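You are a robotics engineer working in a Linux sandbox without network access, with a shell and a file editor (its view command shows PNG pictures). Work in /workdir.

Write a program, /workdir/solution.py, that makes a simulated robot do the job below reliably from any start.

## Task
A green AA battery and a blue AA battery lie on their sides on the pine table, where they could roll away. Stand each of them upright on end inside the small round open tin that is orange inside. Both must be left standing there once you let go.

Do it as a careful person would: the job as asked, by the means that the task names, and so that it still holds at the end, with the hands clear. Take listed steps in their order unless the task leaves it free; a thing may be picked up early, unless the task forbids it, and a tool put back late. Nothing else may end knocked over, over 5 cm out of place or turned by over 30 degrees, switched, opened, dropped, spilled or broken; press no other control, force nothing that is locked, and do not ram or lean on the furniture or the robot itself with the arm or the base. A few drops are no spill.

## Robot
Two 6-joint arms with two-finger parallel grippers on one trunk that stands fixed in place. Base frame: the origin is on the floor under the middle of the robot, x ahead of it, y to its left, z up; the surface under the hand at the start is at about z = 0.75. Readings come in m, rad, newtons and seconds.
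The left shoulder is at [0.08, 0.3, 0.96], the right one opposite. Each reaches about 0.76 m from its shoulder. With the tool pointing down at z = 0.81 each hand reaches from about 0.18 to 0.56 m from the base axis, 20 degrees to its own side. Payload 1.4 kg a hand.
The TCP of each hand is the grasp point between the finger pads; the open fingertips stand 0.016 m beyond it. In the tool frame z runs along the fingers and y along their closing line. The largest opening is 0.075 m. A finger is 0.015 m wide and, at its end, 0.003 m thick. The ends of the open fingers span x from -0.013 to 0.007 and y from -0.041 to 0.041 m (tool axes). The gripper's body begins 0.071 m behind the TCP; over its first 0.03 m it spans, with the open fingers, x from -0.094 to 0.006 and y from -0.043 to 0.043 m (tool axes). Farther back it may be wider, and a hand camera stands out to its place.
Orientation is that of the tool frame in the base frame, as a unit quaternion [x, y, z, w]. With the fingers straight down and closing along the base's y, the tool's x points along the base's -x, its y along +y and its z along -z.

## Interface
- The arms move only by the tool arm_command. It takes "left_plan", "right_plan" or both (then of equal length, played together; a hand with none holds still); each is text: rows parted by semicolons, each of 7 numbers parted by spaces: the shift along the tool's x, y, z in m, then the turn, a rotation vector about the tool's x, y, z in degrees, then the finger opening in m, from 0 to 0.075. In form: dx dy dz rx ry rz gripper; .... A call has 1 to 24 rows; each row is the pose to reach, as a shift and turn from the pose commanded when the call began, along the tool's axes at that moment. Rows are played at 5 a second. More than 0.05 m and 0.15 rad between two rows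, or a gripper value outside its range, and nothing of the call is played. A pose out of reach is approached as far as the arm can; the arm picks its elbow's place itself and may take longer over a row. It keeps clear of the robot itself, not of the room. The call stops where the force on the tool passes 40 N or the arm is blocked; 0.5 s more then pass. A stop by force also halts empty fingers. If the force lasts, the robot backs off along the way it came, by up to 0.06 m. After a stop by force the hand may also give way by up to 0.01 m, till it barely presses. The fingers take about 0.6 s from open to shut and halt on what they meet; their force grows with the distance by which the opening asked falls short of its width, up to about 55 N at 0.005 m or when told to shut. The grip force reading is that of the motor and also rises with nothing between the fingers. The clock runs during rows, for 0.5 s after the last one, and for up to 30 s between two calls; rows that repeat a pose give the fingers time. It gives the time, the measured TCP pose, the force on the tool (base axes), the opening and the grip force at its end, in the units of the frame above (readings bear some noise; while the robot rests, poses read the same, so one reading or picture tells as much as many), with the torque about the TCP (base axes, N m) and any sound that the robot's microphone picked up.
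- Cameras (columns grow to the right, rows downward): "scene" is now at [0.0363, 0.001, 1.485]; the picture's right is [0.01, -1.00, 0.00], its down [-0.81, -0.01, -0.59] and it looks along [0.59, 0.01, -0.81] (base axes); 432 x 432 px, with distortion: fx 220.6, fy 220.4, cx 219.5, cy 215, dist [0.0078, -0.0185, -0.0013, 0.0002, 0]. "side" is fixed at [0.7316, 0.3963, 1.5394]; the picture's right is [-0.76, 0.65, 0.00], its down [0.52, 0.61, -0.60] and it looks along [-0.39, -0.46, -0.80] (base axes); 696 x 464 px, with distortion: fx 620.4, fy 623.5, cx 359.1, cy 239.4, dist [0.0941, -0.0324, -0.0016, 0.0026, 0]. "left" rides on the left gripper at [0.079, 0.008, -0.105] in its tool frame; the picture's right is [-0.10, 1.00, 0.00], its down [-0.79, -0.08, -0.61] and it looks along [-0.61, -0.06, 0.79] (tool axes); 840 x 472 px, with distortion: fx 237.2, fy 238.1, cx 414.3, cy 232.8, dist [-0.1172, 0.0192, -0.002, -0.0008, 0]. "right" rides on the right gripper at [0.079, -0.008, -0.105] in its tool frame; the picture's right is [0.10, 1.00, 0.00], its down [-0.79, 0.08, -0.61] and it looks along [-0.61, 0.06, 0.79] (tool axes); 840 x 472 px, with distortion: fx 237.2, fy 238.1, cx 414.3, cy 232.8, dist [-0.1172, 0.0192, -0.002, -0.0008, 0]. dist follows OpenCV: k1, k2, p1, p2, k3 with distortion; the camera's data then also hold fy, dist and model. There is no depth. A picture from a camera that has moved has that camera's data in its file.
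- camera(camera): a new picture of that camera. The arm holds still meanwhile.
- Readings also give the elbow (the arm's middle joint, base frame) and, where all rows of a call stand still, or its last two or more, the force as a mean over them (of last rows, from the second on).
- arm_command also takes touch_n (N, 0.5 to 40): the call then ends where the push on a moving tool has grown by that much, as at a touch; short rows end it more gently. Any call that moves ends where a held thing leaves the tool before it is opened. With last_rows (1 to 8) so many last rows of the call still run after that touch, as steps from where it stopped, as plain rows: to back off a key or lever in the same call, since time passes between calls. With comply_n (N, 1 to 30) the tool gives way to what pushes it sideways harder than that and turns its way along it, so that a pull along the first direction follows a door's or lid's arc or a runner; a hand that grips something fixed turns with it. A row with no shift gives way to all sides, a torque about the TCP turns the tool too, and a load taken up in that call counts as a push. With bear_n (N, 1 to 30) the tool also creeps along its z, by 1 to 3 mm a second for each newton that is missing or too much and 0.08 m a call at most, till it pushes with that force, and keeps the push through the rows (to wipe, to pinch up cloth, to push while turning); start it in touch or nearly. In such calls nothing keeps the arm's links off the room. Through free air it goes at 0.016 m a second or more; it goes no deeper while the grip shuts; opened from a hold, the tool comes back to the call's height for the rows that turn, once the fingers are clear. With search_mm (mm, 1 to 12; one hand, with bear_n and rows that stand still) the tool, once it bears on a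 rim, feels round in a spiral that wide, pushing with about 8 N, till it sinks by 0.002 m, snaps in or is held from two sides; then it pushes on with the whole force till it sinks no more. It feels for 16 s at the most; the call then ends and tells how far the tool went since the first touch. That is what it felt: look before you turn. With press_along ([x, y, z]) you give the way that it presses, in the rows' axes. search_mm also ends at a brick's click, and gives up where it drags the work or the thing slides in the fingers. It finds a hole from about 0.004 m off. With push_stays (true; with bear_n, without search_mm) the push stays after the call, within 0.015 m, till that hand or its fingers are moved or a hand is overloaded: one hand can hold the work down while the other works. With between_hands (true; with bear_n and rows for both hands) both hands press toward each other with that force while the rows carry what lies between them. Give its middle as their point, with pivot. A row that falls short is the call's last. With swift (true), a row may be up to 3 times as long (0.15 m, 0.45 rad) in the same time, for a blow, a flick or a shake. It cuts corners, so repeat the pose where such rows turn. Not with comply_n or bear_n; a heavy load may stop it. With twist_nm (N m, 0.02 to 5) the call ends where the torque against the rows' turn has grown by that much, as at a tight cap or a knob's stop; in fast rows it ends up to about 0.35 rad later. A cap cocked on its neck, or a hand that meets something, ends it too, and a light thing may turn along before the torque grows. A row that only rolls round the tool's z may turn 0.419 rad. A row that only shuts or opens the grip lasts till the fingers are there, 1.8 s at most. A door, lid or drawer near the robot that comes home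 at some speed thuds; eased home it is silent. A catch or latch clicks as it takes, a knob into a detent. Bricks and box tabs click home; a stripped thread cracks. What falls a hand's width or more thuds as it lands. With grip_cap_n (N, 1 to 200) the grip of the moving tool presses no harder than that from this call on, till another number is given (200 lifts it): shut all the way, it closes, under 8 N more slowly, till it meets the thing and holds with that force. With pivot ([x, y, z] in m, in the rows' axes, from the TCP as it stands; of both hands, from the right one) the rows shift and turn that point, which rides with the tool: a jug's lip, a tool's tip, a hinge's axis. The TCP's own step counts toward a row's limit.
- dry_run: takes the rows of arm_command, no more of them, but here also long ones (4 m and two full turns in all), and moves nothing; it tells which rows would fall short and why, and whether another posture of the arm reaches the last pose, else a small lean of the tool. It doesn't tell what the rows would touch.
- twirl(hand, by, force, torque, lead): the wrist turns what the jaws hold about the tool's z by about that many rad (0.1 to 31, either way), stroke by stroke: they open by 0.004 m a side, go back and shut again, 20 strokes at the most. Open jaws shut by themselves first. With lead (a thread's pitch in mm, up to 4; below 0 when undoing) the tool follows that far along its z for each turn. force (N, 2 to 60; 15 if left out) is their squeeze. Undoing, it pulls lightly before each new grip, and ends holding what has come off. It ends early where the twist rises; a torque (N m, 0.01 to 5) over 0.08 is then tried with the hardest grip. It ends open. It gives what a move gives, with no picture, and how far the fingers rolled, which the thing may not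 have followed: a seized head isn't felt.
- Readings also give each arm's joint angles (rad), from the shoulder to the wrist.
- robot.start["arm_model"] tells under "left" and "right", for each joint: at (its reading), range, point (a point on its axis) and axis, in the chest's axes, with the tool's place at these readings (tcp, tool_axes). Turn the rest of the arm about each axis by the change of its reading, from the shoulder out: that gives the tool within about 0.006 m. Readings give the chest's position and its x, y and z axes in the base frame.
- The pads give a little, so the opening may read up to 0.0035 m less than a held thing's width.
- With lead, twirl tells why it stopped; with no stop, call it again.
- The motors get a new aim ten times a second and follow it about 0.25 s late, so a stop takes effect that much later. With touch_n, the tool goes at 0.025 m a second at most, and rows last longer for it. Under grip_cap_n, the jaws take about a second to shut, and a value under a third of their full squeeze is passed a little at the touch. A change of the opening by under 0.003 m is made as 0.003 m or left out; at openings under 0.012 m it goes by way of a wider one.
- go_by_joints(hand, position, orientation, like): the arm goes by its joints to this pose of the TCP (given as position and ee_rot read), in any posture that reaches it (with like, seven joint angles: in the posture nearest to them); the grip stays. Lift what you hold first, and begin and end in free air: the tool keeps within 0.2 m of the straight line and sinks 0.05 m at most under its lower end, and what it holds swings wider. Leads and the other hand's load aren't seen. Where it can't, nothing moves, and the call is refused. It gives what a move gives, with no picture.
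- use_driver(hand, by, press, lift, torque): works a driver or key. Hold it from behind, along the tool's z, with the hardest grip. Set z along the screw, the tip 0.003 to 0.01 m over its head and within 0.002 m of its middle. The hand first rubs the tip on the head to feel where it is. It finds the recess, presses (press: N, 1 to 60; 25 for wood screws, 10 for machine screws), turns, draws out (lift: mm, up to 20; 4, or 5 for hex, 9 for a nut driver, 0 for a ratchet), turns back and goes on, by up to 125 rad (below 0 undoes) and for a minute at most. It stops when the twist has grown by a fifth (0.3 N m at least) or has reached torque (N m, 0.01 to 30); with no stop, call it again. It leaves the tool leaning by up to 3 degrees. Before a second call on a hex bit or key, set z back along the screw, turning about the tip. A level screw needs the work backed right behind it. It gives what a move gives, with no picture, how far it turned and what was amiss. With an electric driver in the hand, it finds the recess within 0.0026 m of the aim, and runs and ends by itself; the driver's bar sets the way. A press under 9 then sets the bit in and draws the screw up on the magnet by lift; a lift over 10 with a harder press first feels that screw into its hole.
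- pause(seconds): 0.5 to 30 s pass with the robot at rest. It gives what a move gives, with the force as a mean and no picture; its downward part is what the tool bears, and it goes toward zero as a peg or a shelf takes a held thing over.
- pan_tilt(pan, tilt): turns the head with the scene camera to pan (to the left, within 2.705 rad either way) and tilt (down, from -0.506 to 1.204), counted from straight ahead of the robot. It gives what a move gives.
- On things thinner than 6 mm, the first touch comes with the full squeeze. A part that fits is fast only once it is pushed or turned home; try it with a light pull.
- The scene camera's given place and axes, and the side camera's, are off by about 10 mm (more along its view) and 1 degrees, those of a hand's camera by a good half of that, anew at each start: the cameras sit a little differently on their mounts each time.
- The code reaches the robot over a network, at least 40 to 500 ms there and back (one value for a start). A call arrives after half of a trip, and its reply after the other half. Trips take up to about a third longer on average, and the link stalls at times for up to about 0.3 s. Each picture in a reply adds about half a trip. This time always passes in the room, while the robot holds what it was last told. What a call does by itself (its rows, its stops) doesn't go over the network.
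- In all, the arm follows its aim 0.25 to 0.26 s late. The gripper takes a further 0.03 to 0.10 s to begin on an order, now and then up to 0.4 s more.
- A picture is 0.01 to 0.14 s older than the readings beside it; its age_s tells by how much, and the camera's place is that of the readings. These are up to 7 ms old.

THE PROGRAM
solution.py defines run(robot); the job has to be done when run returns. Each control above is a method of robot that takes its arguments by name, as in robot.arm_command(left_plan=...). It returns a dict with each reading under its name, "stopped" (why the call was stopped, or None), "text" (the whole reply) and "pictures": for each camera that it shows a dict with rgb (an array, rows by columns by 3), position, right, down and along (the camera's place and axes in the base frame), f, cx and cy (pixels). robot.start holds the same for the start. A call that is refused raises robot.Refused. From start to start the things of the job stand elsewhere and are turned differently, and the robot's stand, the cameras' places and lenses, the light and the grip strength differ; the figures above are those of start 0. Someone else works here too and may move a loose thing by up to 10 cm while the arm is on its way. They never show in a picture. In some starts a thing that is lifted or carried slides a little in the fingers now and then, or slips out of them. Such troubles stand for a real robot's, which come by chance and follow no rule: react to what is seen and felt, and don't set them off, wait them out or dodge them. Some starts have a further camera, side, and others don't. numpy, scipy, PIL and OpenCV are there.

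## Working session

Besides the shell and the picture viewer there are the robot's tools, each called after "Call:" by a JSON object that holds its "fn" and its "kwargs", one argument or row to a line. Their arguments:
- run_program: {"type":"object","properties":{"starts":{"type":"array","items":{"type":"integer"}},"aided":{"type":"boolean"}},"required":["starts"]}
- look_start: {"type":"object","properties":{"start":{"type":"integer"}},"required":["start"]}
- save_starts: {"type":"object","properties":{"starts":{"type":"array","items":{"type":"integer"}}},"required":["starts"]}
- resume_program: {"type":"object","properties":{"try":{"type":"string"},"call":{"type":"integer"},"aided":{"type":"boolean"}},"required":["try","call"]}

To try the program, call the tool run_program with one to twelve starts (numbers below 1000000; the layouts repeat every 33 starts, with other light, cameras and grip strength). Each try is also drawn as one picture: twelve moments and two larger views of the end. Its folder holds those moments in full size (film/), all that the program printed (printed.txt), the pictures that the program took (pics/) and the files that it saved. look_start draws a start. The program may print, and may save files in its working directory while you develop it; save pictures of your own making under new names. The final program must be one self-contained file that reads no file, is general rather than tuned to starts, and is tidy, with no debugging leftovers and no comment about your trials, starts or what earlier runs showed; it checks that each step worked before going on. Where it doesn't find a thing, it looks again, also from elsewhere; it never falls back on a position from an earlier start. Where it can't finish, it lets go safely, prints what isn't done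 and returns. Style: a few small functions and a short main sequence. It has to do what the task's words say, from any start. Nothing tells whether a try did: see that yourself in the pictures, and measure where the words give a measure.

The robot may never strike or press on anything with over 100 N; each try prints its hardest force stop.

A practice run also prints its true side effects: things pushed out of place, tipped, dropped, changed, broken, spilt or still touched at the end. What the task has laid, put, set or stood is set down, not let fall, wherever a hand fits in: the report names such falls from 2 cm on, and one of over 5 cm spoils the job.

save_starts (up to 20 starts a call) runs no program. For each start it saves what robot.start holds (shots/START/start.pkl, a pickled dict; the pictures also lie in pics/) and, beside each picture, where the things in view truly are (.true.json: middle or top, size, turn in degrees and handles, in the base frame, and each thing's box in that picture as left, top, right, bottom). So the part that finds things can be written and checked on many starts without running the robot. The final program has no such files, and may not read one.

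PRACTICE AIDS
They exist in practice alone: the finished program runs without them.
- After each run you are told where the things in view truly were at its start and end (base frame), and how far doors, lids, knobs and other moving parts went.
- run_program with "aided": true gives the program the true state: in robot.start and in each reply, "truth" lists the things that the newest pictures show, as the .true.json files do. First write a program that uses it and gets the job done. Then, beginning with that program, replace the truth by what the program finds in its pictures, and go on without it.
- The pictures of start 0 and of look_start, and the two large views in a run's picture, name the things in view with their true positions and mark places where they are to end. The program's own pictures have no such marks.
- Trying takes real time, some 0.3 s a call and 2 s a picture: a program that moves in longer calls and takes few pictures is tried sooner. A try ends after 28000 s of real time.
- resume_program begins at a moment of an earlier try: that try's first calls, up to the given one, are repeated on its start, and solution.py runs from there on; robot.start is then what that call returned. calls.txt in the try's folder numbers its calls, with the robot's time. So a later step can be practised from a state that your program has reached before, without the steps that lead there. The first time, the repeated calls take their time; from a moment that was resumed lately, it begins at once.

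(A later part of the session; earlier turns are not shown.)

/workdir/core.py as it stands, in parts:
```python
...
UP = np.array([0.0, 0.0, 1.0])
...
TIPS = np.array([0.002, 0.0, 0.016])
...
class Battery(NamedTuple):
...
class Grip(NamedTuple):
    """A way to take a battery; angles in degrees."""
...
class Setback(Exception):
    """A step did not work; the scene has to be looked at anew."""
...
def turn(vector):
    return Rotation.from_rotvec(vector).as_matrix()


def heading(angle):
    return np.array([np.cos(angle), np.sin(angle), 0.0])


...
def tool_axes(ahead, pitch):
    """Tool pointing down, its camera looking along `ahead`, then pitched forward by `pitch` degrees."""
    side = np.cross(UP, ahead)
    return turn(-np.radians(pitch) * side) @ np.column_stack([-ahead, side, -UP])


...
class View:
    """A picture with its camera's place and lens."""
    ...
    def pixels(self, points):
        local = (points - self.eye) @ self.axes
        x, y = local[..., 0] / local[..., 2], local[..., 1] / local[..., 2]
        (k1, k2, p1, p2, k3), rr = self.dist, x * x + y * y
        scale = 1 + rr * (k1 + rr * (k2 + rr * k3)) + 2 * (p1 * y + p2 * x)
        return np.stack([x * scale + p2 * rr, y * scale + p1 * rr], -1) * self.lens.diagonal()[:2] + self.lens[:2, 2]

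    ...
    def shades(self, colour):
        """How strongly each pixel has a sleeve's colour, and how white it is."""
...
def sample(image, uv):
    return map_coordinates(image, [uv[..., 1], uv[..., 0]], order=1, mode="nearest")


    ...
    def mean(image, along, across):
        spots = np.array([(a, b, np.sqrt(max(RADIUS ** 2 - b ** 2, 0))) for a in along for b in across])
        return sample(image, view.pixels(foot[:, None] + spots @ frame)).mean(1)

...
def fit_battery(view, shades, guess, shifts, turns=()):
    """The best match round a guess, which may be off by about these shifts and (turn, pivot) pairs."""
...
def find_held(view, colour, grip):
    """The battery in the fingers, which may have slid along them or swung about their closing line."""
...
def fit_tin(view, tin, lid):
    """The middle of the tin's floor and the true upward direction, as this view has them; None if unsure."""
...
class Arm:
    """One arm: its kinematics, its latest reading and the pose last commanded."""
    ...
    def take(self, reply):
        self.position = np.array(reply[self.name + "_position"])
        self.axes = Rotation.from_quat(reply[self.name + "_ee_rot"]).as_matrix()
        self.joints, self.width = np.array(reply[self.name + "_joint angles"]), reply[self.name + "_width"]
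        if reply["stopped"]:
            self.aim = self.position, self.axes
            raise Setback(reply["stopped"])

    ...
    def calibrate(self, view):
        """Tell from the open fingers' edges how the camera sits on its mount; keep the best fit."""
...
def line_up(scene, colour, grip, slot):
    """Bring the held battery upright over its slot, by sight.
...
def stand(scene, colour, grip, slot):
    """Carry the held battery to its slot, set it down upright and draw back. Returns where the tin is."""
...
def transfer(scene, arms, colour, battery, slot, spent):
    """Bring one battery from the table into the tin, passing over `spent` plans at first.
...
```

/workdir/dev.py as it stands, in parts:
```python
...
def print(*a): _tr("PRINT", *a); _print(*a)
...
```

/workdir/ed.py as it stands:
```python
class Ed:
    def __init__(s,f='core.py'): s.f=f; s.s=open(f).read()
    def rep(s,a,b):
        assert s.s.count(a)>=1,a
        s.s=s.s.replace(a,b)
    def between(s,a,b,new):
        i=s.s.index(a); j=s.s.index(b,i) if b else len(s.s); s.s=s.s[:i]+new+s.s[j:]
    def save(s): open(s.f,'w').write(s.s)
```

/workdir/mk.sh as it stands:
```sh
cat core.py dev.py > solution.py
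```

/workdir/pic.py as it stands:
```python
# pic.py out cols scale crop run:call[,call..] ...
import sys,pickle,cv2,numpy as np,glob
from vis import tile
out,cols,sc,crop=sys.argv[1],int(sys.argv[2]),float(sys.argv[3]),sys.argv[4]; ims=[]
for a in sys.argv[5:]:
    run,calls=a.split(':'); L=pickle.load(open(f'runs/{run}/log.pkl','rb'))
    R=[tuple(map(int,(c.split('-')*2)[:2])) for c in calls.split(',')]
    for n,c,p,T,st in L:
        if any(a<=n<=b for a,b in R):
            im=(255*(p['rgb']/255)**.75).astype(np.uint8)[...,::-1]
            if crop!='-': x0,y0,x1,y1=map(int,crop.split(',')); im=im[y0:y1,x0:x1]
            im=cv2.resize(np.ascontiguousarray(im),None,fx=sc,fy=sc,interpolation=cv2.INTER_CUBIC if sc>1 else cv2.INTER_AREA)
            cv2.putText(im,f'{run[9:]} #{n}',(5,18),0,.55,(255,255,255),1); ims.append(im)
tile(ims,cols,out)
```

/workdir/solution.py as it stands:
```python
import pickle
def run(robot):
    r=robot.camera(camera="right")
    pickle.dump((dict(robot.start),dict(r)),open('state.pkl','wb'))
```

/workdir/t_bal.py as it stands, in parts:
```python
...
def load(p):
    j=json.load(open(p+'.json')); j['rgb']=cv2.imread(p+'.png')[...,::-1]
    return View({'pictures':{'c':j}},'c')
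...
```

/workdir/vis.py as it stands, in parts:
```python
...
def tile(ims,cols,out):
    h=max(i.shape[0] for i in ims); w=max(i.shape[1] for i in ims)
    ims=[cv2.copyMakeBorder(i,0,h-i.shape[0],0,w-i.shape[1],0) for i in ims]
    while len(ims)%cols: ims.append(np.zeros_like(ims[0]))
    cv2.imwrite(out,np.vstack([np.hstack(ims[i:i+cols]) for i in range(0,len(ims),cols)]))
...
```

```bash
cd /workdir && export OMP_NUM_THREADS=1 && cp final_038.py solution.py && cat > add212.py <<'E'
import pickle,json,numpy as np,cv2
exec(open('core.py').read())
def log(*a,**k): pass
R=[r for r in pickle.load(open('held2.pkl','rb')) if r['run']!='038_start212']
s,c=pickle.load(open('runs/042_start212/state.pkl','rb'))
class F: pass
r=F(); st=pickle.load(open('shots/14/start.pkl','rb')); r.start=st
arm=Arm(r,'right'); arm.mount_support=.55; arm.mount=np.zeros(3); arm.take(s); arm.calibrate(View(c,'right')); print(arm.mount,arm.mount_support)
roll=min([t for t in c['truth'] if 'batt' in t['name']],key=lambda t:np.linalg.norm(t['centre']-arm.position))['tilt']
for n,d in ((281,'043'),(284,'044'),(287,'039')):
    s,c=pickle.load(open(f'runs/{d}_start212/state.pkl','rb')); arm.take(s)
    v=View(c,'right'); v.eye=v.eye+arm.axes@arm.mount; tin=np.array([.52,-.135,.829])
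    b=max([t for t in c['truth'] if 'batt' in t['name']],key=lambda t:t['centre'][2]); print(b,roll)
    R.append(dict(run='038_start212',n=n,cam='right',p=c['pictures']['right'],st=(arm.position,arm.axes,arm.width,arm.mount),g=(25,0),col='blue',k=1,tin=tin,f=fit_tin(v,tin,tin+[.02,0,0]),b=b,roll=roll))
for r in R:
    b=r['b']; h=np.ptp(b['foot_top_z']); cr=abs(np.cos(np.radians(r['roll'])))
    th=np.nan
    if cr>.5: th=np.arcsin(min(abs(np.cos(np.radians(b['tilt'])))/cr,1))
    elif h<.0485: th=np.arctan2(.0142,.0505)+np.arccos(h/.0525)
    a=np.sin(th)*heading(np.radians(b['yaw']))+np.cos(th)*UP
    pos,ax,w,m=r['st']; a=turn(np.cross(UP,r['f'][1]))@a
    axis=ax@tool_axes(heading(0),90-r['g'][0])[2]; deep=np.cross(ax[:,1],axis)
    r['axis']=a; r['swing']=np.degrees(np.arctan2(a@deep,a@axis))
    r['centre']=r['f'][0]+turn(np.cross(UP,r['f'][1]))@(b['centre']-r['tin']-[0,0,.004])
pickle.dump(R,open('held2.pkl','wb'))
print([ (r['n'],r['swing']) for r in R[-3:]], np.isnan([r['swing'] for r in R]).sum())
E
python3 add212.py; cat > t_held2.py <<'E'
import pickle,sys,types
from multiprocessing import Pool
exec(open('core.py').read())
_L={}
def log(tag,*a,**k): _L[tag]=a
if len(sys.argv)>1: exec(open(sys.argv[1]).read())
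R=pickle.load(open('held2.pkl','rb'))
def one(i):
    r=R[i]; pos,ax,w,m=r['st']; v=View({'pictures':{'c':r['p']}},'c'); v.eye=v.eye+ax@m
    arm=types.SimpleNamespace(axes=ax,position=pos,width=w,tips=lambda:pos+ax@TIPS)
    try: b=find_held(v,r['col'],Grip(arm,r['g'][0]))
    except Setback: return _L['swing'][0],np.nan,np.nan,np.nan,np.nan
    axis=ax@tool_axes(heading(0),90-r['g'][0])[2]; deep=np.cross(ax[:,1],axis)
    e=(b.centre-r['centre'])*1e3
    return _L['swing'][0],np.degrees(np.arctan2(b.axis@deep,b.axis@axis)),b.score,e@deep,e@axis
cv2.setNumThreads(1)
with Pool() as P: O=np.array(P.map(one,range(len(R)),8))
T=np.array([r['swing'] for r in R]); err=O[:,1]-T
pickle.dump(O,open('held_out.pkl','wb'))
ok=~np.isnan(err)
print('n',ok.sum(),'abs err pct 50/90/95/99/100',np.percentile(np.abs(err[ok]),[50,90,95,99,100]).round(1),'>8:',(np.abs(err[ok])>8).sum(),'>12:',(np.abs(err[ok])>12).sum())
for lo,hi in ((-90,-33),(-33,-15),(-15,-6),(-6,20)):
    k=(T>=lo)&(T<hi); print(lo,hi,k.sum(),'raw err',np.mean(O[k,0]-T[k]).round(1),np.std(O[k,0]-T[k]).round(1),'used',np.nanmean(err[k]).round(1),np.nanstd(err[k]).round(1),'put back',np.isnan(O[k,1]).sum(),'score',np.nanpercentile(O[k,2],[0,5,50,100]).round(2))
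print('pos err deep',np.nanmean(O[:,3]).round(1),np.nanstd(O[:,3]).round(1),'along',np.nanmean(O[:,4]).round(1),np.nanstd(O[:,4]).round(1))
if len(sys.argv)<3:
  for i in np.argsort(-np.nan_to_num(np.abs(err)))[:22]: print(R[i]['run'],R[i]['n'],R[i]['col'],'true',T[i].round(),O[i].round(2))
E
time python3 t_held2.py
```

```text
[0. 0. 0.] 0.55
{'name': 'rechargeable aa battery', 'centre': [0.461, -0.159, 0.904], 'size': [0.05, 0.014, 0.014], 'yaw': 49.0, 'tilt': 89, 'foot_top_z': [0.878, 0.929]} 26
{'name': 'rechargeable aa battery', 'centre': [0.496, -0.136, 0.886], 'size': [0.05, 0.014, 0.014], 'yaw': -158.0, 'tilt': 95, 'foot_top_z': [0.859, 0.912]} 26
{'name': 'rechargeable aa battery', 'centre': [0.524, -0.123, 0.893], 'size': [0.05, 0.014, 0.014], 'yaw': -159.0, 'tilt': 132, 'foot_top_z': [0.871, 0.915]} 26
[(281, np.float64(0.3437121157150092)), (284, np.float64(2.6390432793115877)), (287, np.float64(-37.7434947544168))] 89
n 570 abs err pct 50/90/95/99/100 [ 2.7  5.3  6.3 28.8 44.6] >8: 13 >12: 12
-90 -33 24 raw err 14.0 14.3 used 29.8 7.9 put back 14 score [0.2  0.2  0.33 0.56]
-33 -15 18 raw err 1.6 2.2 used 4.5 2.2 put back 0 score [0.73 0.79 0.96 1.11]
-15 -6 22 raw err 1.9 2.0 used 4.5 1.8 put back 0 score [0.81 0.82 0.98 1.25]
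-6 20 520 raw err 2.8 3.6 used 1.8 2.7 put back 0 score [0.44 0.75 0.96 1.47]
pos err deep -1.2 2.7 along 0.5 1.2
027_start144 133 green true -61.0 [-19.52 -16.66   0.2  -16.67 -12.63]
027_start141 87 green true -63.0 [-27.5  -24.64   0.21 -18.43 -14.21]
023_start123 213 blue true -51.0 [-20.86 -17.99   0.39 -11.42   5.98]
021_start114 176 blue true -50.0 [-20.81 -17.94   0.51 -14.14   6.  ]
023_start123 216 blue true -52.0 [-23.41 -20.54   0.47 -11.25   5.85]
030_start152 170 blue true -52.0 [-24.44 -21.58   0.56 -12.46   6.47]
023_start122 167 blue true -54.0 [-28.72 -25.86   0.3  -16.47   5.31]
023_start122 188 blue true -54.0 [-33.97 -31.11   0.35 -14.92   3.59]
027_start144 130 green true -53.0 [-34.88 -32.01   0.23 -11.7   -9.56]
026_start131 98 green true 1.0 [-22.21 -19.34   0.65  12.46   9.69]
038_start212 287 blue true -38.0 [-24.82 -21.96   0.32 -23.55   4.49]
038_start212 284 blue true 3.0 [-13.49 -10.63   0.79  -5.94   0.71]
032_start158 126 green true -14.0 [-8.67 -5.8   0.95  1.08  0.21]
036_start191 316 blue true -24.0 [-18.67 -15.81   1.03  -3.11   0.39]
030_start156 99 green true -4.0 [ 7.34  3.67  0.87  0.03 -0.5 ]
036_start191 322 blue true -24.0 [-19.34 -16.48   0.97  -2.3   -0.3 ]
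032_start158 123 green true -14.0 [-9.11 -6.25  0.98 -0.13  0.66]
036_start189 106 green true -3.0 [ 7.43  3.72  0.9  -2.22  0.13]
026_start135 54 green true -5.0 [3.55 1.78 0.83 1.74 1.4 ]
038_start212 281 blue true 0.0 [-9.51 -6.64  1.03 -6.93  1.1 ]
030_start156 102 green true -3.0 [ 7.14  3.57  0.88 -0.6  -0.61]
023_start125 45 green true -5.0 [3.13 1.56 1.07 0.13 0.15]
real	0m22.057s
user	0m40.646s
sys	0m1.943s
```

```bash
cd /workdir && export OMP_NUM_THREADS=1 && cat > t_hv.py <<'E'
import pickle,sys
exec(open('core.py').read())
from vis import tile
R=pickle.load(open('held2.pkl','rb')); O=pickle.load(open('held_out.pkl','rb'))
T=np.array([r['swing'] for r in R]); ims=[]; seen=set()
idx=[i for i in range(len(R)) if T[i]<-33]+[i for i in np.argsort(O[:,2]) if not T[i]<-33][:40]
for i in idx:
    r=R[i]; k=(r['run'],r['k'],round(np.nan_to_num(T[i])/20))
    if k in seen: continue
    seen.add(k)
    pos,ax,w,m=r['st']; v=View({'pictures':{'c':r['p']}},'c'); v.eye=v.eye+ax@m
    c=v.pixels(pos+ax@TIPS).astype(int); x0,y0=c[0]-24,c[1]-68
    a=v.rgb[y0:y0+112,x0:x0+48]
    im=cv2.resize((255*np.clip(a/np.percentile(a,95)*.8,0,1)**.7).astype(np.uint8)[...,::-1].copy(),None,fx=2.7,fy=2.7,interpolation=cv2.INTER_CUBIC)
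    cv2.putText(im,f"{r['run'][9:]} #{r['n']}",(3,14),0,.45,(0,255,255),1); cv2.putText(im,f"{T[i]:.0f} {O[i,0]:.0f} {O[i,2]:.2f}",(3,295),0,.45,(0,255,255),1); ims.append(im)
tile(ims[:30],10,'v/a.png')
E
python3 t_hv.py
```

```text
(no output)
```

View /workdir/v/a.png

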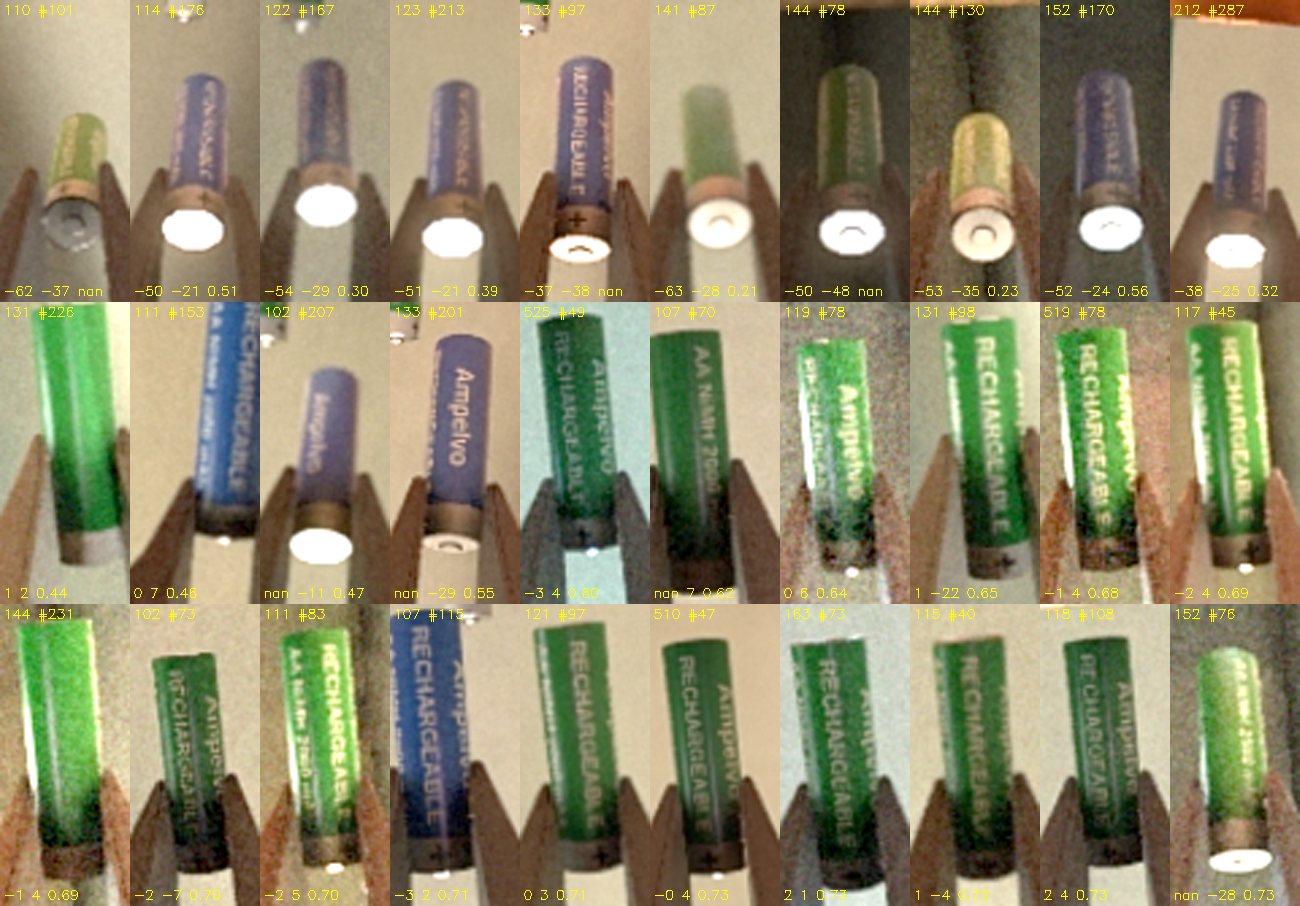

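```bash
cd /workdir && export OMP_NUM_THREADS=1 && cat > t_held3.py <<'E'
import pickle,sys,types
from multiprocessing import Pool
exec(open('core.py').read())
np.set_printoptions(precision=2,suppress=True,linewidth=200)
R=pickle.load(open('held2.pkl','rb')); O=pickle.load(open('held_out.pkl','rb'))
T=np.array([r['swing'] for r in R])
def one(i):
    r=R[i]; pos,ax,w,m=r['st']; v=View({'pictures':{'c':r['p']}},'c'); v.eye=v.eye+ax@m
    side=ax[:,1]; axis=ax@tool_axes(heading(0),90-r['g'][0])[2]; deep=np.cross(side,axis); pivot=pos+ax@TIPS+.008*axis
    tint,white=v.shades(r['col']); out=[]
    for droop,spread in ((.15,.4),(.85,.15)):
        a=turn(-droop*side)@axis; d=np.cross(side,a)
        b=fit_battery(v,(tint,0*white),Battery(pivot-.016*a,a),[.006*a,.001*side,(.0015 if droop<.5 else .004)*d],[(spread*side,pivot),(.015*d,pivot)])
        out+=[np.degrees(np.arctan2(b.axis@deep,b.axis@axis)),b.score]
    a=r['axis']; off=r['centre']-pivot
    return out+[off@a*1e3,off@np.cross(side,a)*1e3]
cv2.setNumThreads(1)
with Pool() as P: A=np.array(P.map(one,range(len(R)),8))
for i in np.argsort(A[:,1]-A[:,3])[:70]: print(R[i]['run'],R[i]['n'],R[i]['col'][0],'true',T[i].round(),A[i],round(A[i,3]-A[i,1],2))
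print('missed',[(R[i]['run'],R[i]['n'],T[i].round(),A[i]) for i in np.argsort(A[:,1]-A[:,3])[70:] if T[i]<-33])
E
time python3 t_held3.py
```

```text
023_start133 204 b true nan [-27.88   0.75 -26.74   0.84    nan    nan] 0.09
023_start122 188 b true -54.0 [-33.91   0.37 -54.27   0.45 -28.34   0.52] 0.08
032_start158 218 b true 5.0 [ -2.77   1.07 -18.66   1.15 -15.88  -1.7 ] 0.08
021_start114 179 b true -50.0 [-51.57   0.67 -50.54   0.75 -22.92   2.34] 0.08
020_start108 66 g true -26.0 [-24.5    0.95 -24.18   1.03 -18.33  -0.39] 0.08
023_start122 176 b true -54.0 [-57.69   0.64 -56.29   0.71 -28.09  -0.  ] 0.07
023_start122 182 b true -55.0 [-57.01   0.59 -56.06   0.66 -28.45  -0.08] 0.07
021_start102 213 b true nan [-43.05   0.84 -41.93   0.91    nan    nan] 0.07
020_start108 68 g true -25.0 [-22.65   0.99 -22.66   1.05 -17.75   0.24] 0.07
030_start152 82 g true nan [-30.25   0.91 -29.51   0.97    nan    nan] 0.06
023_start125 147 b true 3.0 [ -3.8    1.07 -20.66   1.14 -17.58  -0.42] 0.06
023_start122 173 b true -55.0 [-47.4    0.4  -55.33   0.46 -28.27  -0.62] 0.06
027_start144 181 g true nan [-36.53   0.6  -35.93   0.65    nan    nan] 0.06
020_start108 138 b true -26.0 [-24.46   1.03 -24.15   1.09 -23.21  -2.82] 0.06
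023_start125 150 b true 4.0 [ -3.24   1.07 -19.04   1.13 -17.88  -0.75] 0.06
023_start133 100 b true -38.0 [-41.23   0.6  -40.59   0.66 -19.38   5.18] 0.06
036_start191 316 b true -24.0 [-18.74   1.03 -24.51   1.08 -17.33   1.17] 0.05
027_start149 174 b true -2.0 [ -1.88   0.86 -22.21   0.91 -12.63  -1.7 ] 0.05
023_start133 207 b true nan [-29.79   0.88 -29.33   0.93    nan    nan] 0.05
026_start135 182 b true -16.0 [-17.68   0.94 -23.07   0.99 -20.26   4.17] 0.05
021_start116 179 b true 2.0 [ -0.23   1.13 -20.22   1.18 -15.71  -2.29] 0.05
030_start152 173 b true -53.0 [-54.56   0.44 -54.23   0.49 -24.09   1.98] 0.05
030_start152 79 g true nan [-29.49   0.96 -29.65   1.01    nan    nan] 0.05
035_start185 144 b true nan [ -0.53   0.88 -18.71   0.92    nan    nan] 0.04
021_start116 185 b true 3.0 [ -0.82   1.07 -18.45   1.11 -16.25  -2.46] 0.04
020_start108 64 g true -23.0 [-24.28   0.98 -24.79   1.02 -18.3    0.17] 0.04
021_start102 207 b true nan [-12.6    0.47 -44.64   0.51    nan    nan] 0.04
023_start133 201 b true nan [-29.25   0.55 -30.52   0.59    nan    nan] 0.04
021_start116 182 b true 3.0 [ -0.83   1.03 -21.18   1.07 -15.78  -1.7 ] 0.04
021_start102 210 b true nan [-46.04   0.42 -45.79   0.46    nan    nan] 0.04
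023_start123 222 b true -52.0 [-52.79   0.72 -52.48   0.76 -20.87   0.57] 0.04
023_start133 97 b true -37.0 [-38.5    0.37 -39.2    0.4  -20.94   4.13] 0.04
020_start110 101 g true -62.0 [-36.01   0.17 -53.59   0.2  -30.13   5.19] 0.03
026_start135 173 b true -15.0 [-18.89   0.81 -22.29   0.85 -21.52   3.64] 0.03
020_start104 49 g true -21.0 [-24.13   0.84 -25.65   0.87 -19.4    4.12] 0.03
030_start152 76 g true nan [-28.1    0.73 -29.55   0.76    nan    nan] 0.03
020_start108 136 b true -26.0 [-22.18   0.8  -23.02   0.83 -25.93  -2.5 ] 0.03
030_start158 532 b true 4.0 [ -4.01   1.16 -21.9    1.19 -16.55 -10.96] 0.03
023_start125 141 b true 4.0 [ -3.63   1.05 -20.23   1.08 -19.09  -1.11] 0.03
036_start191 319 b true -23.0 [-19.55   0.95 -21.98   0.97 -16.91   1.3 ] 0.03
030_start158 529 b true 3.0 [ -4.64   1.21 -19.17   1.23 -16.34   0.16] 0.03
033_start172 148 b true -0.0 [ -3.26   1.2  -15.07   1.22 -16.03   0.74] 0.03
036_start191 322 b true -24.0 [-19.77   0.97 -23.23   1.   -16.33   0.73] 0.03
032_start158 215 b true 4.0 [ -2.86   1.13 -19.61   1.16 -15.46   0.02] 0.02
030_start161 98 g true -22.0 [-18.81   0.92 -24.27   0.94 -17.4    0.78] 0.02
026_start135 179 b true -17.0 [-15.41   1.05 -20.69   1.07 -20.84   4.49] 0.02
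030_start161 95 g true -22.0 [-20.01   0.93 -23.77   0.95 -17.12   0.71] 0.02
026_start525 189 b true nan [ -3.21   1.07 -26.14   1.09    nan    nan] 0.02
027_start141 90 g true -66.0 [-45.68   0.28 -45.17   0.3  -26.77   2.9 ] 0.02
027_start144 130 g true -53.0 [-34.95   0.24 -52.54   0.26 -21.52   6.28] 0.02
030_start161 92 g true -19.0 [-18.21   0.91 -23.7    0.93 -18.69   1.79] 0.02
023_start123 219 b true -51.0 [-53.18   0.32 -53.65   0.34 -20.88   1.69] 0.02
036_start191 313 b true -26.0 [-22.57   0.73 -24.91   0.75 -18.6   -0.57] 0.02
023_start122 179 b true -55.0 [-56.18   0.42 -55.43   0.43 -28.21  -0.38] 0.02
023_start122 167 b true -54.0 [-29.08   0.3  -33.64   0.32 -29.51   0.45] 0.01
023_start125 144 b true 3.0 [ -3.23   1.16 -18.88   1.17 -18.38   0.2 ] 0.01
021_start116 80 g true nan [ -1.31   0.97 -16.87   0.98    nan    nan] 0.01
023_start122 170 b true -55.0 [-56.76   0.27 -54.62   0.27 -28.36  -0.26] 0.0
030_start152 170 b true -52.0 [-25.42   0.56 -53.57   0.57 -23.44   0.72] 0.0
027_start144 133 g true -61.0 [-18.55   0.2  -49.08   0.2  -22.47   2.66] 0.0
036_start187 188 b true -15.0 [-12.32   1.02 -19.99   1.03 -17.56   1.16] 0.0
026_start131 233 g true 1.0 [  7.51   0.5  -41.32   0.5  -21.85 -10.75] 0.0
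026_start131 236 g true 2.0 [ 10.3    0.52 -45.51   0.51 -21.34 -18.96] -0.0
020_start102 259 b true -12.0 [ -9.99   1.14 -19.38   1.13 -17.15   1.24] -0.0
030_start151 210 b true 2.0 [  6.02   0.96 -17.32   0.95 -17.05  -1.8 ] -0.01
027_start141 87 g true -63.0 [-32.79   0.21 -52.59   0.2  -26.06   3.84] -0.01
027_start144 78 g true -50.0 [-48.31   0.3  -49.16   0.29 -20.61  -1.29] -0.01
036_start187 191 b true -15.0 [-12.44   1.07 -20.07   1.06 -17.12   0.89] -0.01
033_start170 38 g true -11.0 [ -9.51   0.84 -16.67   0.82 -14.9    0.33] -0.01
038_start212 281 b true 0.0 [-10.14   1.03 -17.8    1.01 -13.71   9.52] -0.01
missed [('023_start123', 213, np.float64(-51.0), array([-21.85,   0.39, -52.6 ,   0.33, -20.77,   1.04])), ('021_start114', 176, np.float64(-50.0), array([-21.99,   0.51, -50.69,   0.43, -24.02,   2.  ])), ('023_start123', 216, np.float64(-52.0), array([-24.41,   0.48, -53.8 ,   0.35, -21.37,   1.  ])), ('038_start212', 287, np.float64(-38.0), array([-26.27,   0.31, -51.6 ,   0.18, -25.27,  18.62]))]
real	0m41.549s
user	1m18.523s
sys	0m2.365s
```

```bash
cd /workdir && export OMP_NUM_THREADS=1 && python3 - <<'E'
import pickle,numpy as np,collections
exec(open('core.py').read())
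np.set_printoptions(precision=0,suppress=True,linewidth=200)
R=pickle.load(open('held2.pkl','rb')); O=pickle.load(open('held_out.pkl','rb'))
G=collections.defaultdict(list)
for r,o in zip(R,O):
    pos,ax,w,m=r['st']; G[r['run'],r['k']].append(np.r_[r['n'],r['swing'],(r['centre']-pos)@ax*1e3,o[0]])
n=0;first=0
for k,g in G.items():
    g=np.array(g); n+=len(g)-1
    first+= g[0,1]<-10 or g[0,5]<-20
    d=np.abs(np.diff(g[:,1]))
    if len(d) and np.nanmax(np.r_[d,0])>6: print(k,g[:,0],g[:,1],g[:,5])
print(len(G),'grips',n,'intervals',first,'swung at first look')
E
python3 pic.py v/a.png 4 2 340,110,500,290 036_start186:100-135 036_start191:322-332 >/dev/null; grep -n -B12 -A3 '^set' runs/036_start191/trace.txt | tail -18 | cut -c1-170
```

```text
('027_start144', 3) [130. 133.] [-53. -61.] [-35. -20.]
('038_start212', 1) [281. 284. 287.] [  0.   3. -38.] [-10. -13. -25.]
210 grips 463 intervals 22 swung at first look
270-  #205 l t226.4 [ 0.5745 -0.0494  0.8958] lag [ 1.9 -0.3  8.3] [-0.4 -0.5  0.3] F[0.1, -0.3, 1.8] w0.0199 
--
420-over [ 0.2902  0.3852 -0.0341] 0.0287 [ 0.0056  0.0011 -0.0006] 0.9466847 [ 0.0269 -0.001   0.0381]
421-  #320 r t349.7 [ 0.5508 -0.0583  0.8931] lag [-3.2 -0.3  0.3] [-0.4  0.1 -0.2] F[-9.0, -2.5, -1.3] w0.0129 
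422-  #321 r t350.9 [ 0.5509 -0.0583  0.8933] lag [-3.1 -0.3  0.5] [-0.3  0.  -0.3] F[-3.6, -1.3, -0.6] w0.0129 
423-  #322 pic right [[0.591, -0.048, 0.858] y-6.0 t90] [[0.557, -0.046, 0.889] y-148.0 t97]
424-swing -19.3441
425-tin [-0.0005  0.0005  0.0006 -0.0138  0.1009  0.0056 -0.002 ] 0.7679 0.75
426-over [-0.3067  0.1158  0.0294] 0.0313 [-0.0009  0.0029  0.    ] 0.9710292 [ 0.0269 -0.0005  0.0379]
427-  #323 r t353.3 [ 0.5517 -0.0558  0.8787] lag [ 0.5 -0.5  5.1] [ 0.  -0.3 -0.2] F[0.7, -0.8, 2.3] w0.0129 
428-  #324 r t354.3 [ 0.5519 -0.0557  0.8747] lag [ 0.7 -0.4  5.1] [ 0.  -0.3 -0.2] F[0.8, 0.4, 2.0] w0.0129 
429-  #325 r t355.2 [ 0.549  -0.0559  0.8701] lag [ 0.3 -0.5  4.5] [-0.1 -0.2 -0.1] F[1.2, 0.2, 1.0] w0.0129 
430-  #326 r t356.2 [ 0.548  -0.055   0.8669] lag [0.4 0.3 5.3] [ 0.2 -0.2 -0. ] F[-3.5, -1.3, 3.3] w0.0129 
431-  #327 r t357.2 [ 0.5476 -0.0553  0.8634] lag [0.6 0.4 5.8] [ 0.2 -0.4 -0. ] F[-0.5, -0.5, 2.3] w0.0129 
432:set [-0.0007 -0.0005 -0.0012]
433-  #328 r t358.5 [ 0.5476 -0.0553  0.8635] lag [0.6 0.4 5.9] [ 0.2 -0.4 -0. ] F[0.0, -0.1, 1.6] w0.0129 
434-  #329 pic right [[0.591, -0.048, 0.858] y-47.0 t90] [[0.555, -0.044, 0.859] y-147.0 t97]
435-  #330 r t360.4 [ 0.5476 -0.0552  0.8632] lag [0.6 0.5 5.6] [ 0.2 -0.4 -0. ] F[-1.4, -1.8, 1.6] w0.0199 
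```

```bash
cd /workdir && export OMP_NUM_THREADS=1 && cat > t_same.py <<'E'
import pickle,sys,types,glob,re,collections
from multiprocessing import Pool
exec(open('core.py').read())
def log(*a,**k): pass
np.set_printoptions(precision=2,suppress=True,linewidth=200)
R=pickle.load(open('held2.pkl','rb'))
G=collections.defaultdict(list)
for r in R: G[r['run'],r['k']].append(r)
def view(p,st):
    v=View({'pictures':{'c':p}},'c'); v.eye=v.eye+st[1]@st[3]; return v
def diff(r,p2):
    pos,ax,w,m=r['st']; v=view(r['p'],r['st']); v2=View({'pictures':{'c':p2}},'c')
    arm=types.SimpleNamespace(axes=ax,position=pos,width=w,tips=lambda:pos+ax@TIPS)
    try: b=find_held(v,r['col'],Grip(arm,r['g'][0]))
    except Setback: return np.nan,np.nan
    out=[]
    for lo,hi in ((.005,.025),(.008,.022)):
        uv=v.pixels(b.centre+np.linspace(lo*b.axis,hi*b.axis,15))
        out.append(np.abs(sample(v.shades(r['col'])[0]-v2.shades(r['col'])[0],uv)).mean())
    return out
def one(k):
    g=G[k]; r=g[-1]
    if k[0]=='038_start212': return k,'SWUNG',diff(g[1],g[2]['p'])
    tr=open(f'runs/{k[0]}/trace.txt').read()
    m=re.search(rf'#{r["n"]} pic(?:(?!pic).)*?\nset [^\n]*\n[^\n]*\n  #(\d+) pic',tr,re.S)
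    if not m: return None
    L={n:p for n,c,p,T,st in pickle.load(open(f'runs/{k[0]}/log.pkl','rb'))}
    return k,int(m[1]),diff(r,L[int(m[1])])
cv2.setNumThreads(1)
with Pool() as P: A=[a for a in P.map(one,list(G),4) if a]
D=np.array([a[2] for a in A]); print(len(A),np.nanpercentile(D,[50,90,95,99],axis=0))
for a in sorted(A,key=lambda a:-np.nan_to_num(a[2][0]))[:10]: print(a[0],a[1],np.array(a[2]))
E
time python3 t_same.py
```

```text
172 [[0.08 0.08]
 [0.18 0.2 ]
 [0.22 0.27]
 [0.54 0.6 ]]
('026_start131', 5) 244 [0.95 1.01]
('038_start212', 1) SWUNG [0.6  0.67]
('026_start525', 1) 56 [0.51 0.57]
('021_start116', 2) 90 [0.41 0.49]
('021_start102', 2) 89 [0.39 0.43]
('036_start191', 7) 204 [0.33 0.39]
('026_start135', 2) 68 [0.32 0.36]
('036_start195', 1) 56 [0.28 0.32]
('036_start196', 3) 115 [0.23 0.26]
('026_start525', 5) 196 [0.21 0.2 ]
real	0m9.235s
user	0m12.493s
sys	0m4.343s
```

```bash
cd /workdir && export OMP_NUM_THREADS=1 && python3 - <<'E'
from ed import Ed
e=Ed()
e.rep('''def line_up(scene, colour, grip, slot):
    """Bring the held battery upright over its slot, by sight.
''','''def line_up(scene, colour, grip, slot, least):
    """Bring the held battery upright over its slot, by sight; one that matches under `least` may be askew.
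''')
e.rep('''battery.score < 0.2:
            raise Setback(f"the {colour} battery is not seen in the fingers")''','''battery.score < least:
            raise Setback(f"the {colour} battery is not seen clearly in the fingers")''')
e.rep('def stand(scene, colour, grip, slot):','def stand(scene, colour, grip, slot, least):')
e.rep('line_up(scene, colour, grip, slot)\n','line_up(scene, colour, grip, slot, least)\n')
e.rep('''def transfer(scene, arms, colour, battery, slot, spent):
    """Bring one battery from the table into the tin, passing over `spent` plans at first.

    Returns the colours then seen standing."""
    for skip in (spent, 0, 0, 0, 0):''','''def transfer(scene, arms, colour, battery, slot, count):
    """Bring one battery from the table into the tin. Returns the colours then seen standing.

    As the `count` of earlier goes rises, other plans come first and a duller sight of the battery will do."""
    for skip in (count // 2, 0, 0, 0, 0):''')
e.rep('stand(scene, colour, grip, slot))','stand(scene, colour, grip, slot, least=0.6 - 0.03 * count))')
e.rep('slot, spent=count // 2)','slot, count)')
e.save()
E
awk 'length>120{print FILENAME": "FNR}' core.py; diff core_035.py core.py; sh mk.sh
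```

```text
705a706
>         arm.set_fingers(grip.opening())
734,735c735,736
< def line_up(scene, colour, grip, slot):
<     """Bring the held battery upright over its slot, by sight.
---
> def line_up(scene, colour, grip, slot, least):
>     """Bring the held battery upright over its slot, by sight; one that matches under `least` may be askew.
743,744c744,745
<         if not arm.holds() or battery.score < 0.2:
<             raise Setback(f"the {colour} battery is not seen in the fingers")
---
>         if not arm.holds() or battery.score < least:
>             raise Setback(f"the {colour} battery is not seen clearly in the fingers")
763c764
< def stand(scene, colour, grip, slot):
---
> def stand(scene, colour, grip, slot, least):
767c768
<     position, tin = line_up(scene, colour, grip, slot)
---
>     position, tin = line_up(scene, colour, grip, slot, least)
794,795c795,796
< def transfer(scene, arms, colour, battery, slot, spent):
<     """Bring one battery from the table into the tin, passing over `spent` plans at first.
---
> def transfer(scene, arms, colour, battery, slot, count):
>     """Bring one battery from the table into the tin. Returns the colours then seen standing.
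797,798c798,799
<     Returns the colours then seen standing."""
<     for skip in (spent, 0, 0, 0, 0):
---
>     As the `count` of earlier goes rises, other plans come first and a duller sight of the battery will do."""
>     for skip in (count // 2, 0, 0, 0, 0):
815c816
<                 return seen_standing(scene, grip.arm, stand(scene, colour, grip, slot))
---
>                 return seen_standing(scene, grip.arm, stand(scene, colour, grip, slot, least=0.6 - 0.03 * count))
862c863
<     return transfer(scene, arms, colour, battery, slot, spent=count // 2)
---
>     return transfer(scene, arms, colour, battery, slot, count)
```

Call:
{"fn": "run_program", "kwargs": {
  "starts": [212,123,122,152,114,131,111,144,141,133],
  "aided": true
}}

```text
start 212: the program ran to its end; ended at 264 s after 295 calls; force stops 0; side effects: none; picture: runs/045_start212/film.png
truly, at the start (base frame, m): rechargeable aa battery middle [0.526, 0.153, 0.757], turned -49.0 degrees; round pick tin middle [0.52, -0.135, 0.84], turned 0.0 degrees; rechargeable aa battery middle [0.488, -0.454, 0.757], turned 6.0 degrees; lid middle [0.54, -0.135, 0.82], turned 0.0 degrees; tin of toffees middle [0.54, -0.135, 0.788], turned 0.0 degrees; pick tin lid middle [0.7, -0.315, 0.753], turned 0.0 degrees; eraser middle [0.65, 0.085, 0.756], turned 0.0 degrees
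truly, at the end (base frame, m): rechargeable aa battery middle [0.535, -0.143, 0.858], turned 135.0 degrees; round pick tin middle [0.52, -0.135, 0.84], turned 0.0 degrees; rechargeable aa battery middle [0.51, -0.129, 0.858], turned -178.0 degrees
Setback: the green battery slipped out
Setback: the green battery has swung round in the fingers
The green battery stands in the tin.
The blue battery stands in the tin.

start 123: the program ran to its end; ended at 250 s after 198 calls; force stops 0; side effects: none; picture: runs/045_start123/film.png
truly, at the start (base frame, m): rechargeable aa battery middle [0.32, 0.187, 0.757], turned -16.0 degrees; round pick tin middle [0.458, 0.006, 0.84], turned 45.0 degrees; rechargeable aa battery middle [0.582, -0.177, 0.757], turned -112.0 degrees; eraser middle [0.395, 0.253, 0.756], turned 45.0 degrees; lid middle [0.472, 0.02, 0.82], turned 45.0 degrees; tin of toffees middle [0.472, 0.02, 0.788], turned 45.0 degrees
truly, at the end (base frame, m): rechargeable aa battery middle [0.474, 0.005, 0.858], turned -113.0 degrees; round pick tin middle [0.458, 0.006, 0.84], turned 45.0 degrees; rechargeable aa battery middle [0.444, 0.007, 0.858], turned 168.0 degrees; eraser middle [0.395, 0.253, 0.756], turned 45.0 degrees
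Setback: the green battery is not where it was
Setback: stopped in row 3 (right hand): the held thing left the tool; the commanded pose is now the measured one
Setback: stopped in row 1 (right hand): the held thing left the tool; the commanded pose is now the measured one
The green battery stands in the tin.
The blue battery stands in the tin.

start 122: the program ran to its end; ended at 222 s after 208 calls; force stops 0; side effects: none; picture: runs/045_start122/film.png
truly, at the start (base frame, m): rechargeable aa battery middle [0.45, -0.09, 0.757], turned -17.0 degrees; round pick tin middle [0.52, -0.212, 0.84], turned 0.0 degrees; rechargeable aa battery middle [0.488, -0.39, 0.757], turned -68.0 degrees; lid middle [0.54, -0.212, 0.82], turned 0.0 degrees; tin of toffees middle [0.54, -0.212, 0.788], turned 0.0 degrees; pick tin lid middle [0.7, -0.392, 0.753], turned 0.0 degrees; eraser middle [0.65, 0.008, 0.756], turned 0.0 degrees
truly, at the end (base frame, m): rechargeable aa battery middle [0.539, -0.224, 0.858], turned -133.0 degrees; round pick tin middle [0.52, -0.212, 0.84], turned 0.0 degrees; rechargeable aa battery middle [0.509, -0.205, 0.858], turned -175.0 degrees
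Setback: the green battery is not where it was
Setback: stopped in row 4 (left hand): the held thing left the tool; the commanded pose is now the measured one
The green battery stands in the tin.
The blue battery stands in the tin.

start 152: the program ran to its end; ended at 246 s after 201 calls; force stops 0; side effects: none; picture: runs/045_start152/film.png
truly, at the start (base frame, m): rechargeable aa battery middle [0.344, 0.068, 0.757], turned 23.0 degrees; round pick tin middle [0.484, 0.031, 0.84], turned 45.0 degrees; rechargeable aa battery middle [0.518, -0.126, 0.757], turned -170.0 degrees; eraser middle [0.42, 0.279, 0.756], turned 45.0 degrees; lid middle [0.498, 0.045, 0.82], turned 45.0 degrees; tin of toffees middle [0.498, 0.045, 0.788], turned 45.0 degrees
truly, at the end (base frame, m): rechargeable aa battery middle [0.499, 0.031, 0.858], turned 142.0 degrees; round pick tin middle [0.484, 0.031, 0.84], turned 45.0 degrees; rechargeable aa battery middle [0.471, 0.028, 0.858], turned 130.0 degrees; eraser middle [0.42, 0.279, 0.756], turned 45.0 degrees
The green battery stands in the tin.
The blue battery stands in the tin.

start 114: the program ran to its end; ended at 178 s after 149 calls; force stops 0; side effects: none; picture: runs/045_start114/film.png
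truly, at the start (base frame, m): rechargeable aa battery middle [0.323, 0.338, 0.757], turned -18.0 degrees; round pick tin middle [0.52, 0.123, 0.84], turned 0.0 degrees; rechargeable aa battery middle [0.373, -0.032, 0.757], turned 9.0 degrees; lid middle [0.54, 0.123, 0.82], turned 0.0 degrees; tin of toffees middle [0.54, 0.123, 0.788], turned 0.0 degrees; eraser middle [0.65, 0.343, 0.756], turned 0.0 degrees; pick tin lid middle [0.7, -0.057, 0.753], turned 0.0 degrees
truly, at the end (base frame, m): rechargeable aa battery middle [0.539, 0.126, 0.858], turned 147.0 degrees; round pick tin middle [0.52, 0.123, 0.84], turned 0.0 degrees; rechargeable aa battery middle [0.507, 0.124, 0.858], turned -158.0 degrees
The green battery stands in the tin.
The blue battery stands in the tin.

start 131: the program ran to its end; ended at 339 s after 334 calls; force stops 0; side effects: none; picture: runs/045_start131/film.png
truly, at the start (base frame, m): rechargeable aa battery middle [0.472, -0.038, 0.757], turned 4.0 degrees; round pick tin middle [0.52, -0.232, 0.84], turned 0.0 degrees; rechargeable aa battery middle [0.465, -0.391, 0.757], turned 77.0 degrees; lid middle [0.54, -0.232, 0.82], turned 0.0 degrees; tin of toffees middle [0.54, -0.232, 0.788], turned 0.0 degrees; pick tin lid middle [0.7, -0.412, 0.753], turned 0.0 degrees; eraser middle [0.65, -0.012, 0.756], turned 0.0 degrees
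truly, at the end (base frame, m): rechargeable aa battery middle [0.537, -0.242, 0.858], turned 120.0 degrees; round pick tin middle [0.52, -0.232, 0.84], turned 0.0 degrees; rechargeable aa battery middle [0.511, -0.223, 0.858], turned -172.0 degrees
Setback: the green battery is not seen clearly in the fingers
The green battery stands in the tin.
The blue battery stands in the tin.

start 111: the program ran to its end; ended at 210 s after 219 calls; force stops 0; side effects: none; picture: runs/045_start111/film.png
truly, at the start (base frame, m): rechargeable aa battery middle [0.342, 0.175, 0.757], turned 157.0 degrees; round pick tin middle [0.462, 0.08, 0.84], turned 45.0 degrees; rechargeable aa battery middle [0.596, -0.156, 0.757], turned -128.0 degrees; eraser middle [0.398, 0.327, 0.756], turned 45.0 degrees; lid middle [0.476, 0.094, 0.82], turned 45.0 degrees; tin of toffees middle [0.476, 0.094, 0.788], turned 45.0 degrees; pick tin lid middle [0.716, 0.08, 0.753], turned 45.0 degrees
truly, at the end (base frame, m): rechargeable aa battery middle [0.481, 0.082, 0.858], turned -122.0 degrees; round pick tin middle [0.462, 0.08, 0.84], turned 45.0 degrees; rechargeable aa battery middle [0.447, 0.079, 0.858], turned -154.0 degrees; eraser middle [0.398, 0.327, 0.756], turned 45.0 degrees
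Setback: the green battery is not where it was
The green battery stands in the tin.
The blue battery stands in the tin.

start 144: the program ran to its end; ended at 185 s after 206 calls; force stops 0; side effects: none; picture: runs/045_start144/film.png
truly, at the start (base frame, m): rechargeable aa battery middle [0.342, 0.175, 0.757], turned 157.0 degrees; round pick tin middle [0.462, 0.08, 0.84], turned 45.0 degrees; rechargeable aa battery middle [0.596, -0.156, 0.757], turned -128.0 degrees; eraser middle [0.398, 0.327, 0.756], turned 45.0 degrees; lid middle [0.476, 0.094, 0.82], turned 45.0 degrees; tin of toffees middle [0.476, 0.094, 0.788], turned 45.0 degrees; pick tin lid middle [0.716, 0.08, 0.753], turned 45.0 degrees
truly, at the end (base frame, m): rechargeable aa battery middle [0.481, 0.081, 0.858], turned 126.0 degrees; round pick tin middle [0.462, 0.08, 0.84], turned 45.0 degrees; rechargeable aa battery middle [0.447, 0.079, 0.858], turned -135.0 degrees; eraser middle [0.398, 0.327, 0.756], turned 45.0 degrees
The green battery stands in the tin.
The blue battery stands in the tin.

start 141: the program ran to its end; ended at 115 s after 122 calls; force stops 0; side effects: none; picture: runs/045_start141/film.png
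truly, at the start (base frame, m): rechargeable aa battery middle [0.343, 0.314, 0.757], turned -13.0 degrees; round pick tin middle [0.52, 0.163, 0.84], turned 0.0 degrees; rechargeable aa battery middle [0.557, -0.026, 0.757], turned -95.0 degrees; lid middle [0.54, 0.163, 0.82], turned 0.0 degrees; tin of toffees middle [0.54, 0.163, 0.788], turned 0.0 degrees; eraser middle [0.65, 0.383, 0.756], turned 0.0 degrees; pick tin lid middle [0.7, -0.017, 0.753], turned 0.0 degrees
truly, at the end (base frame, m): rechargeable aa battery middle [0.538, 0.166, 0.858], turned 152.0 degrees; round pick tin middle [0.52, 0.163, 0.84], turned 0.0 degrees; rechargeable aa battery middle [0.507, 0.162, 0.858], turned -169.0 degrees
The green battery stands in the tin.
The blue battery stands in the tin.

start 133: the program ran to its end; ended at 141 s after 133 calls; force stops 0; side effects: none; picture: runs/045_start133/film.png
truly, at the start (base frame, m): rechargeable aa battery middle [0.456, 0.312, 0.757], turned -45.0 degrees; round pick tin middle [0.52, 0.073, 0.84], turned 0.0 degrees; rechargeable aa battery middle [0.515, -0.135, 0.757], turned -97.0 degrees; lid middle [0.54, 0.073, 0.82], turned 0.0 degrees; eraser middle [0.65, 0.293, 0.756], turned 0.0 degrees; tin of toffees middle [0.54, 0.073, 0.788], turned 0.0 degrees; pick tin lid middle [0.7, -0.107, 0.753], turned 0.0 degrees
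truly, at the end (base frame, m): rechargeable aa battery middle [0.541, 0.075, 0.858], turned 133.0 degrees; round pick tin middle [0.52, 0.073, 0.84], turned 0.0 degrees; rechargeable aa battery middle [0.508, 0.073, 0.858], turned -130.0 degrees
The green battery stands in the tin.
The blue battery stands in the tin.
```

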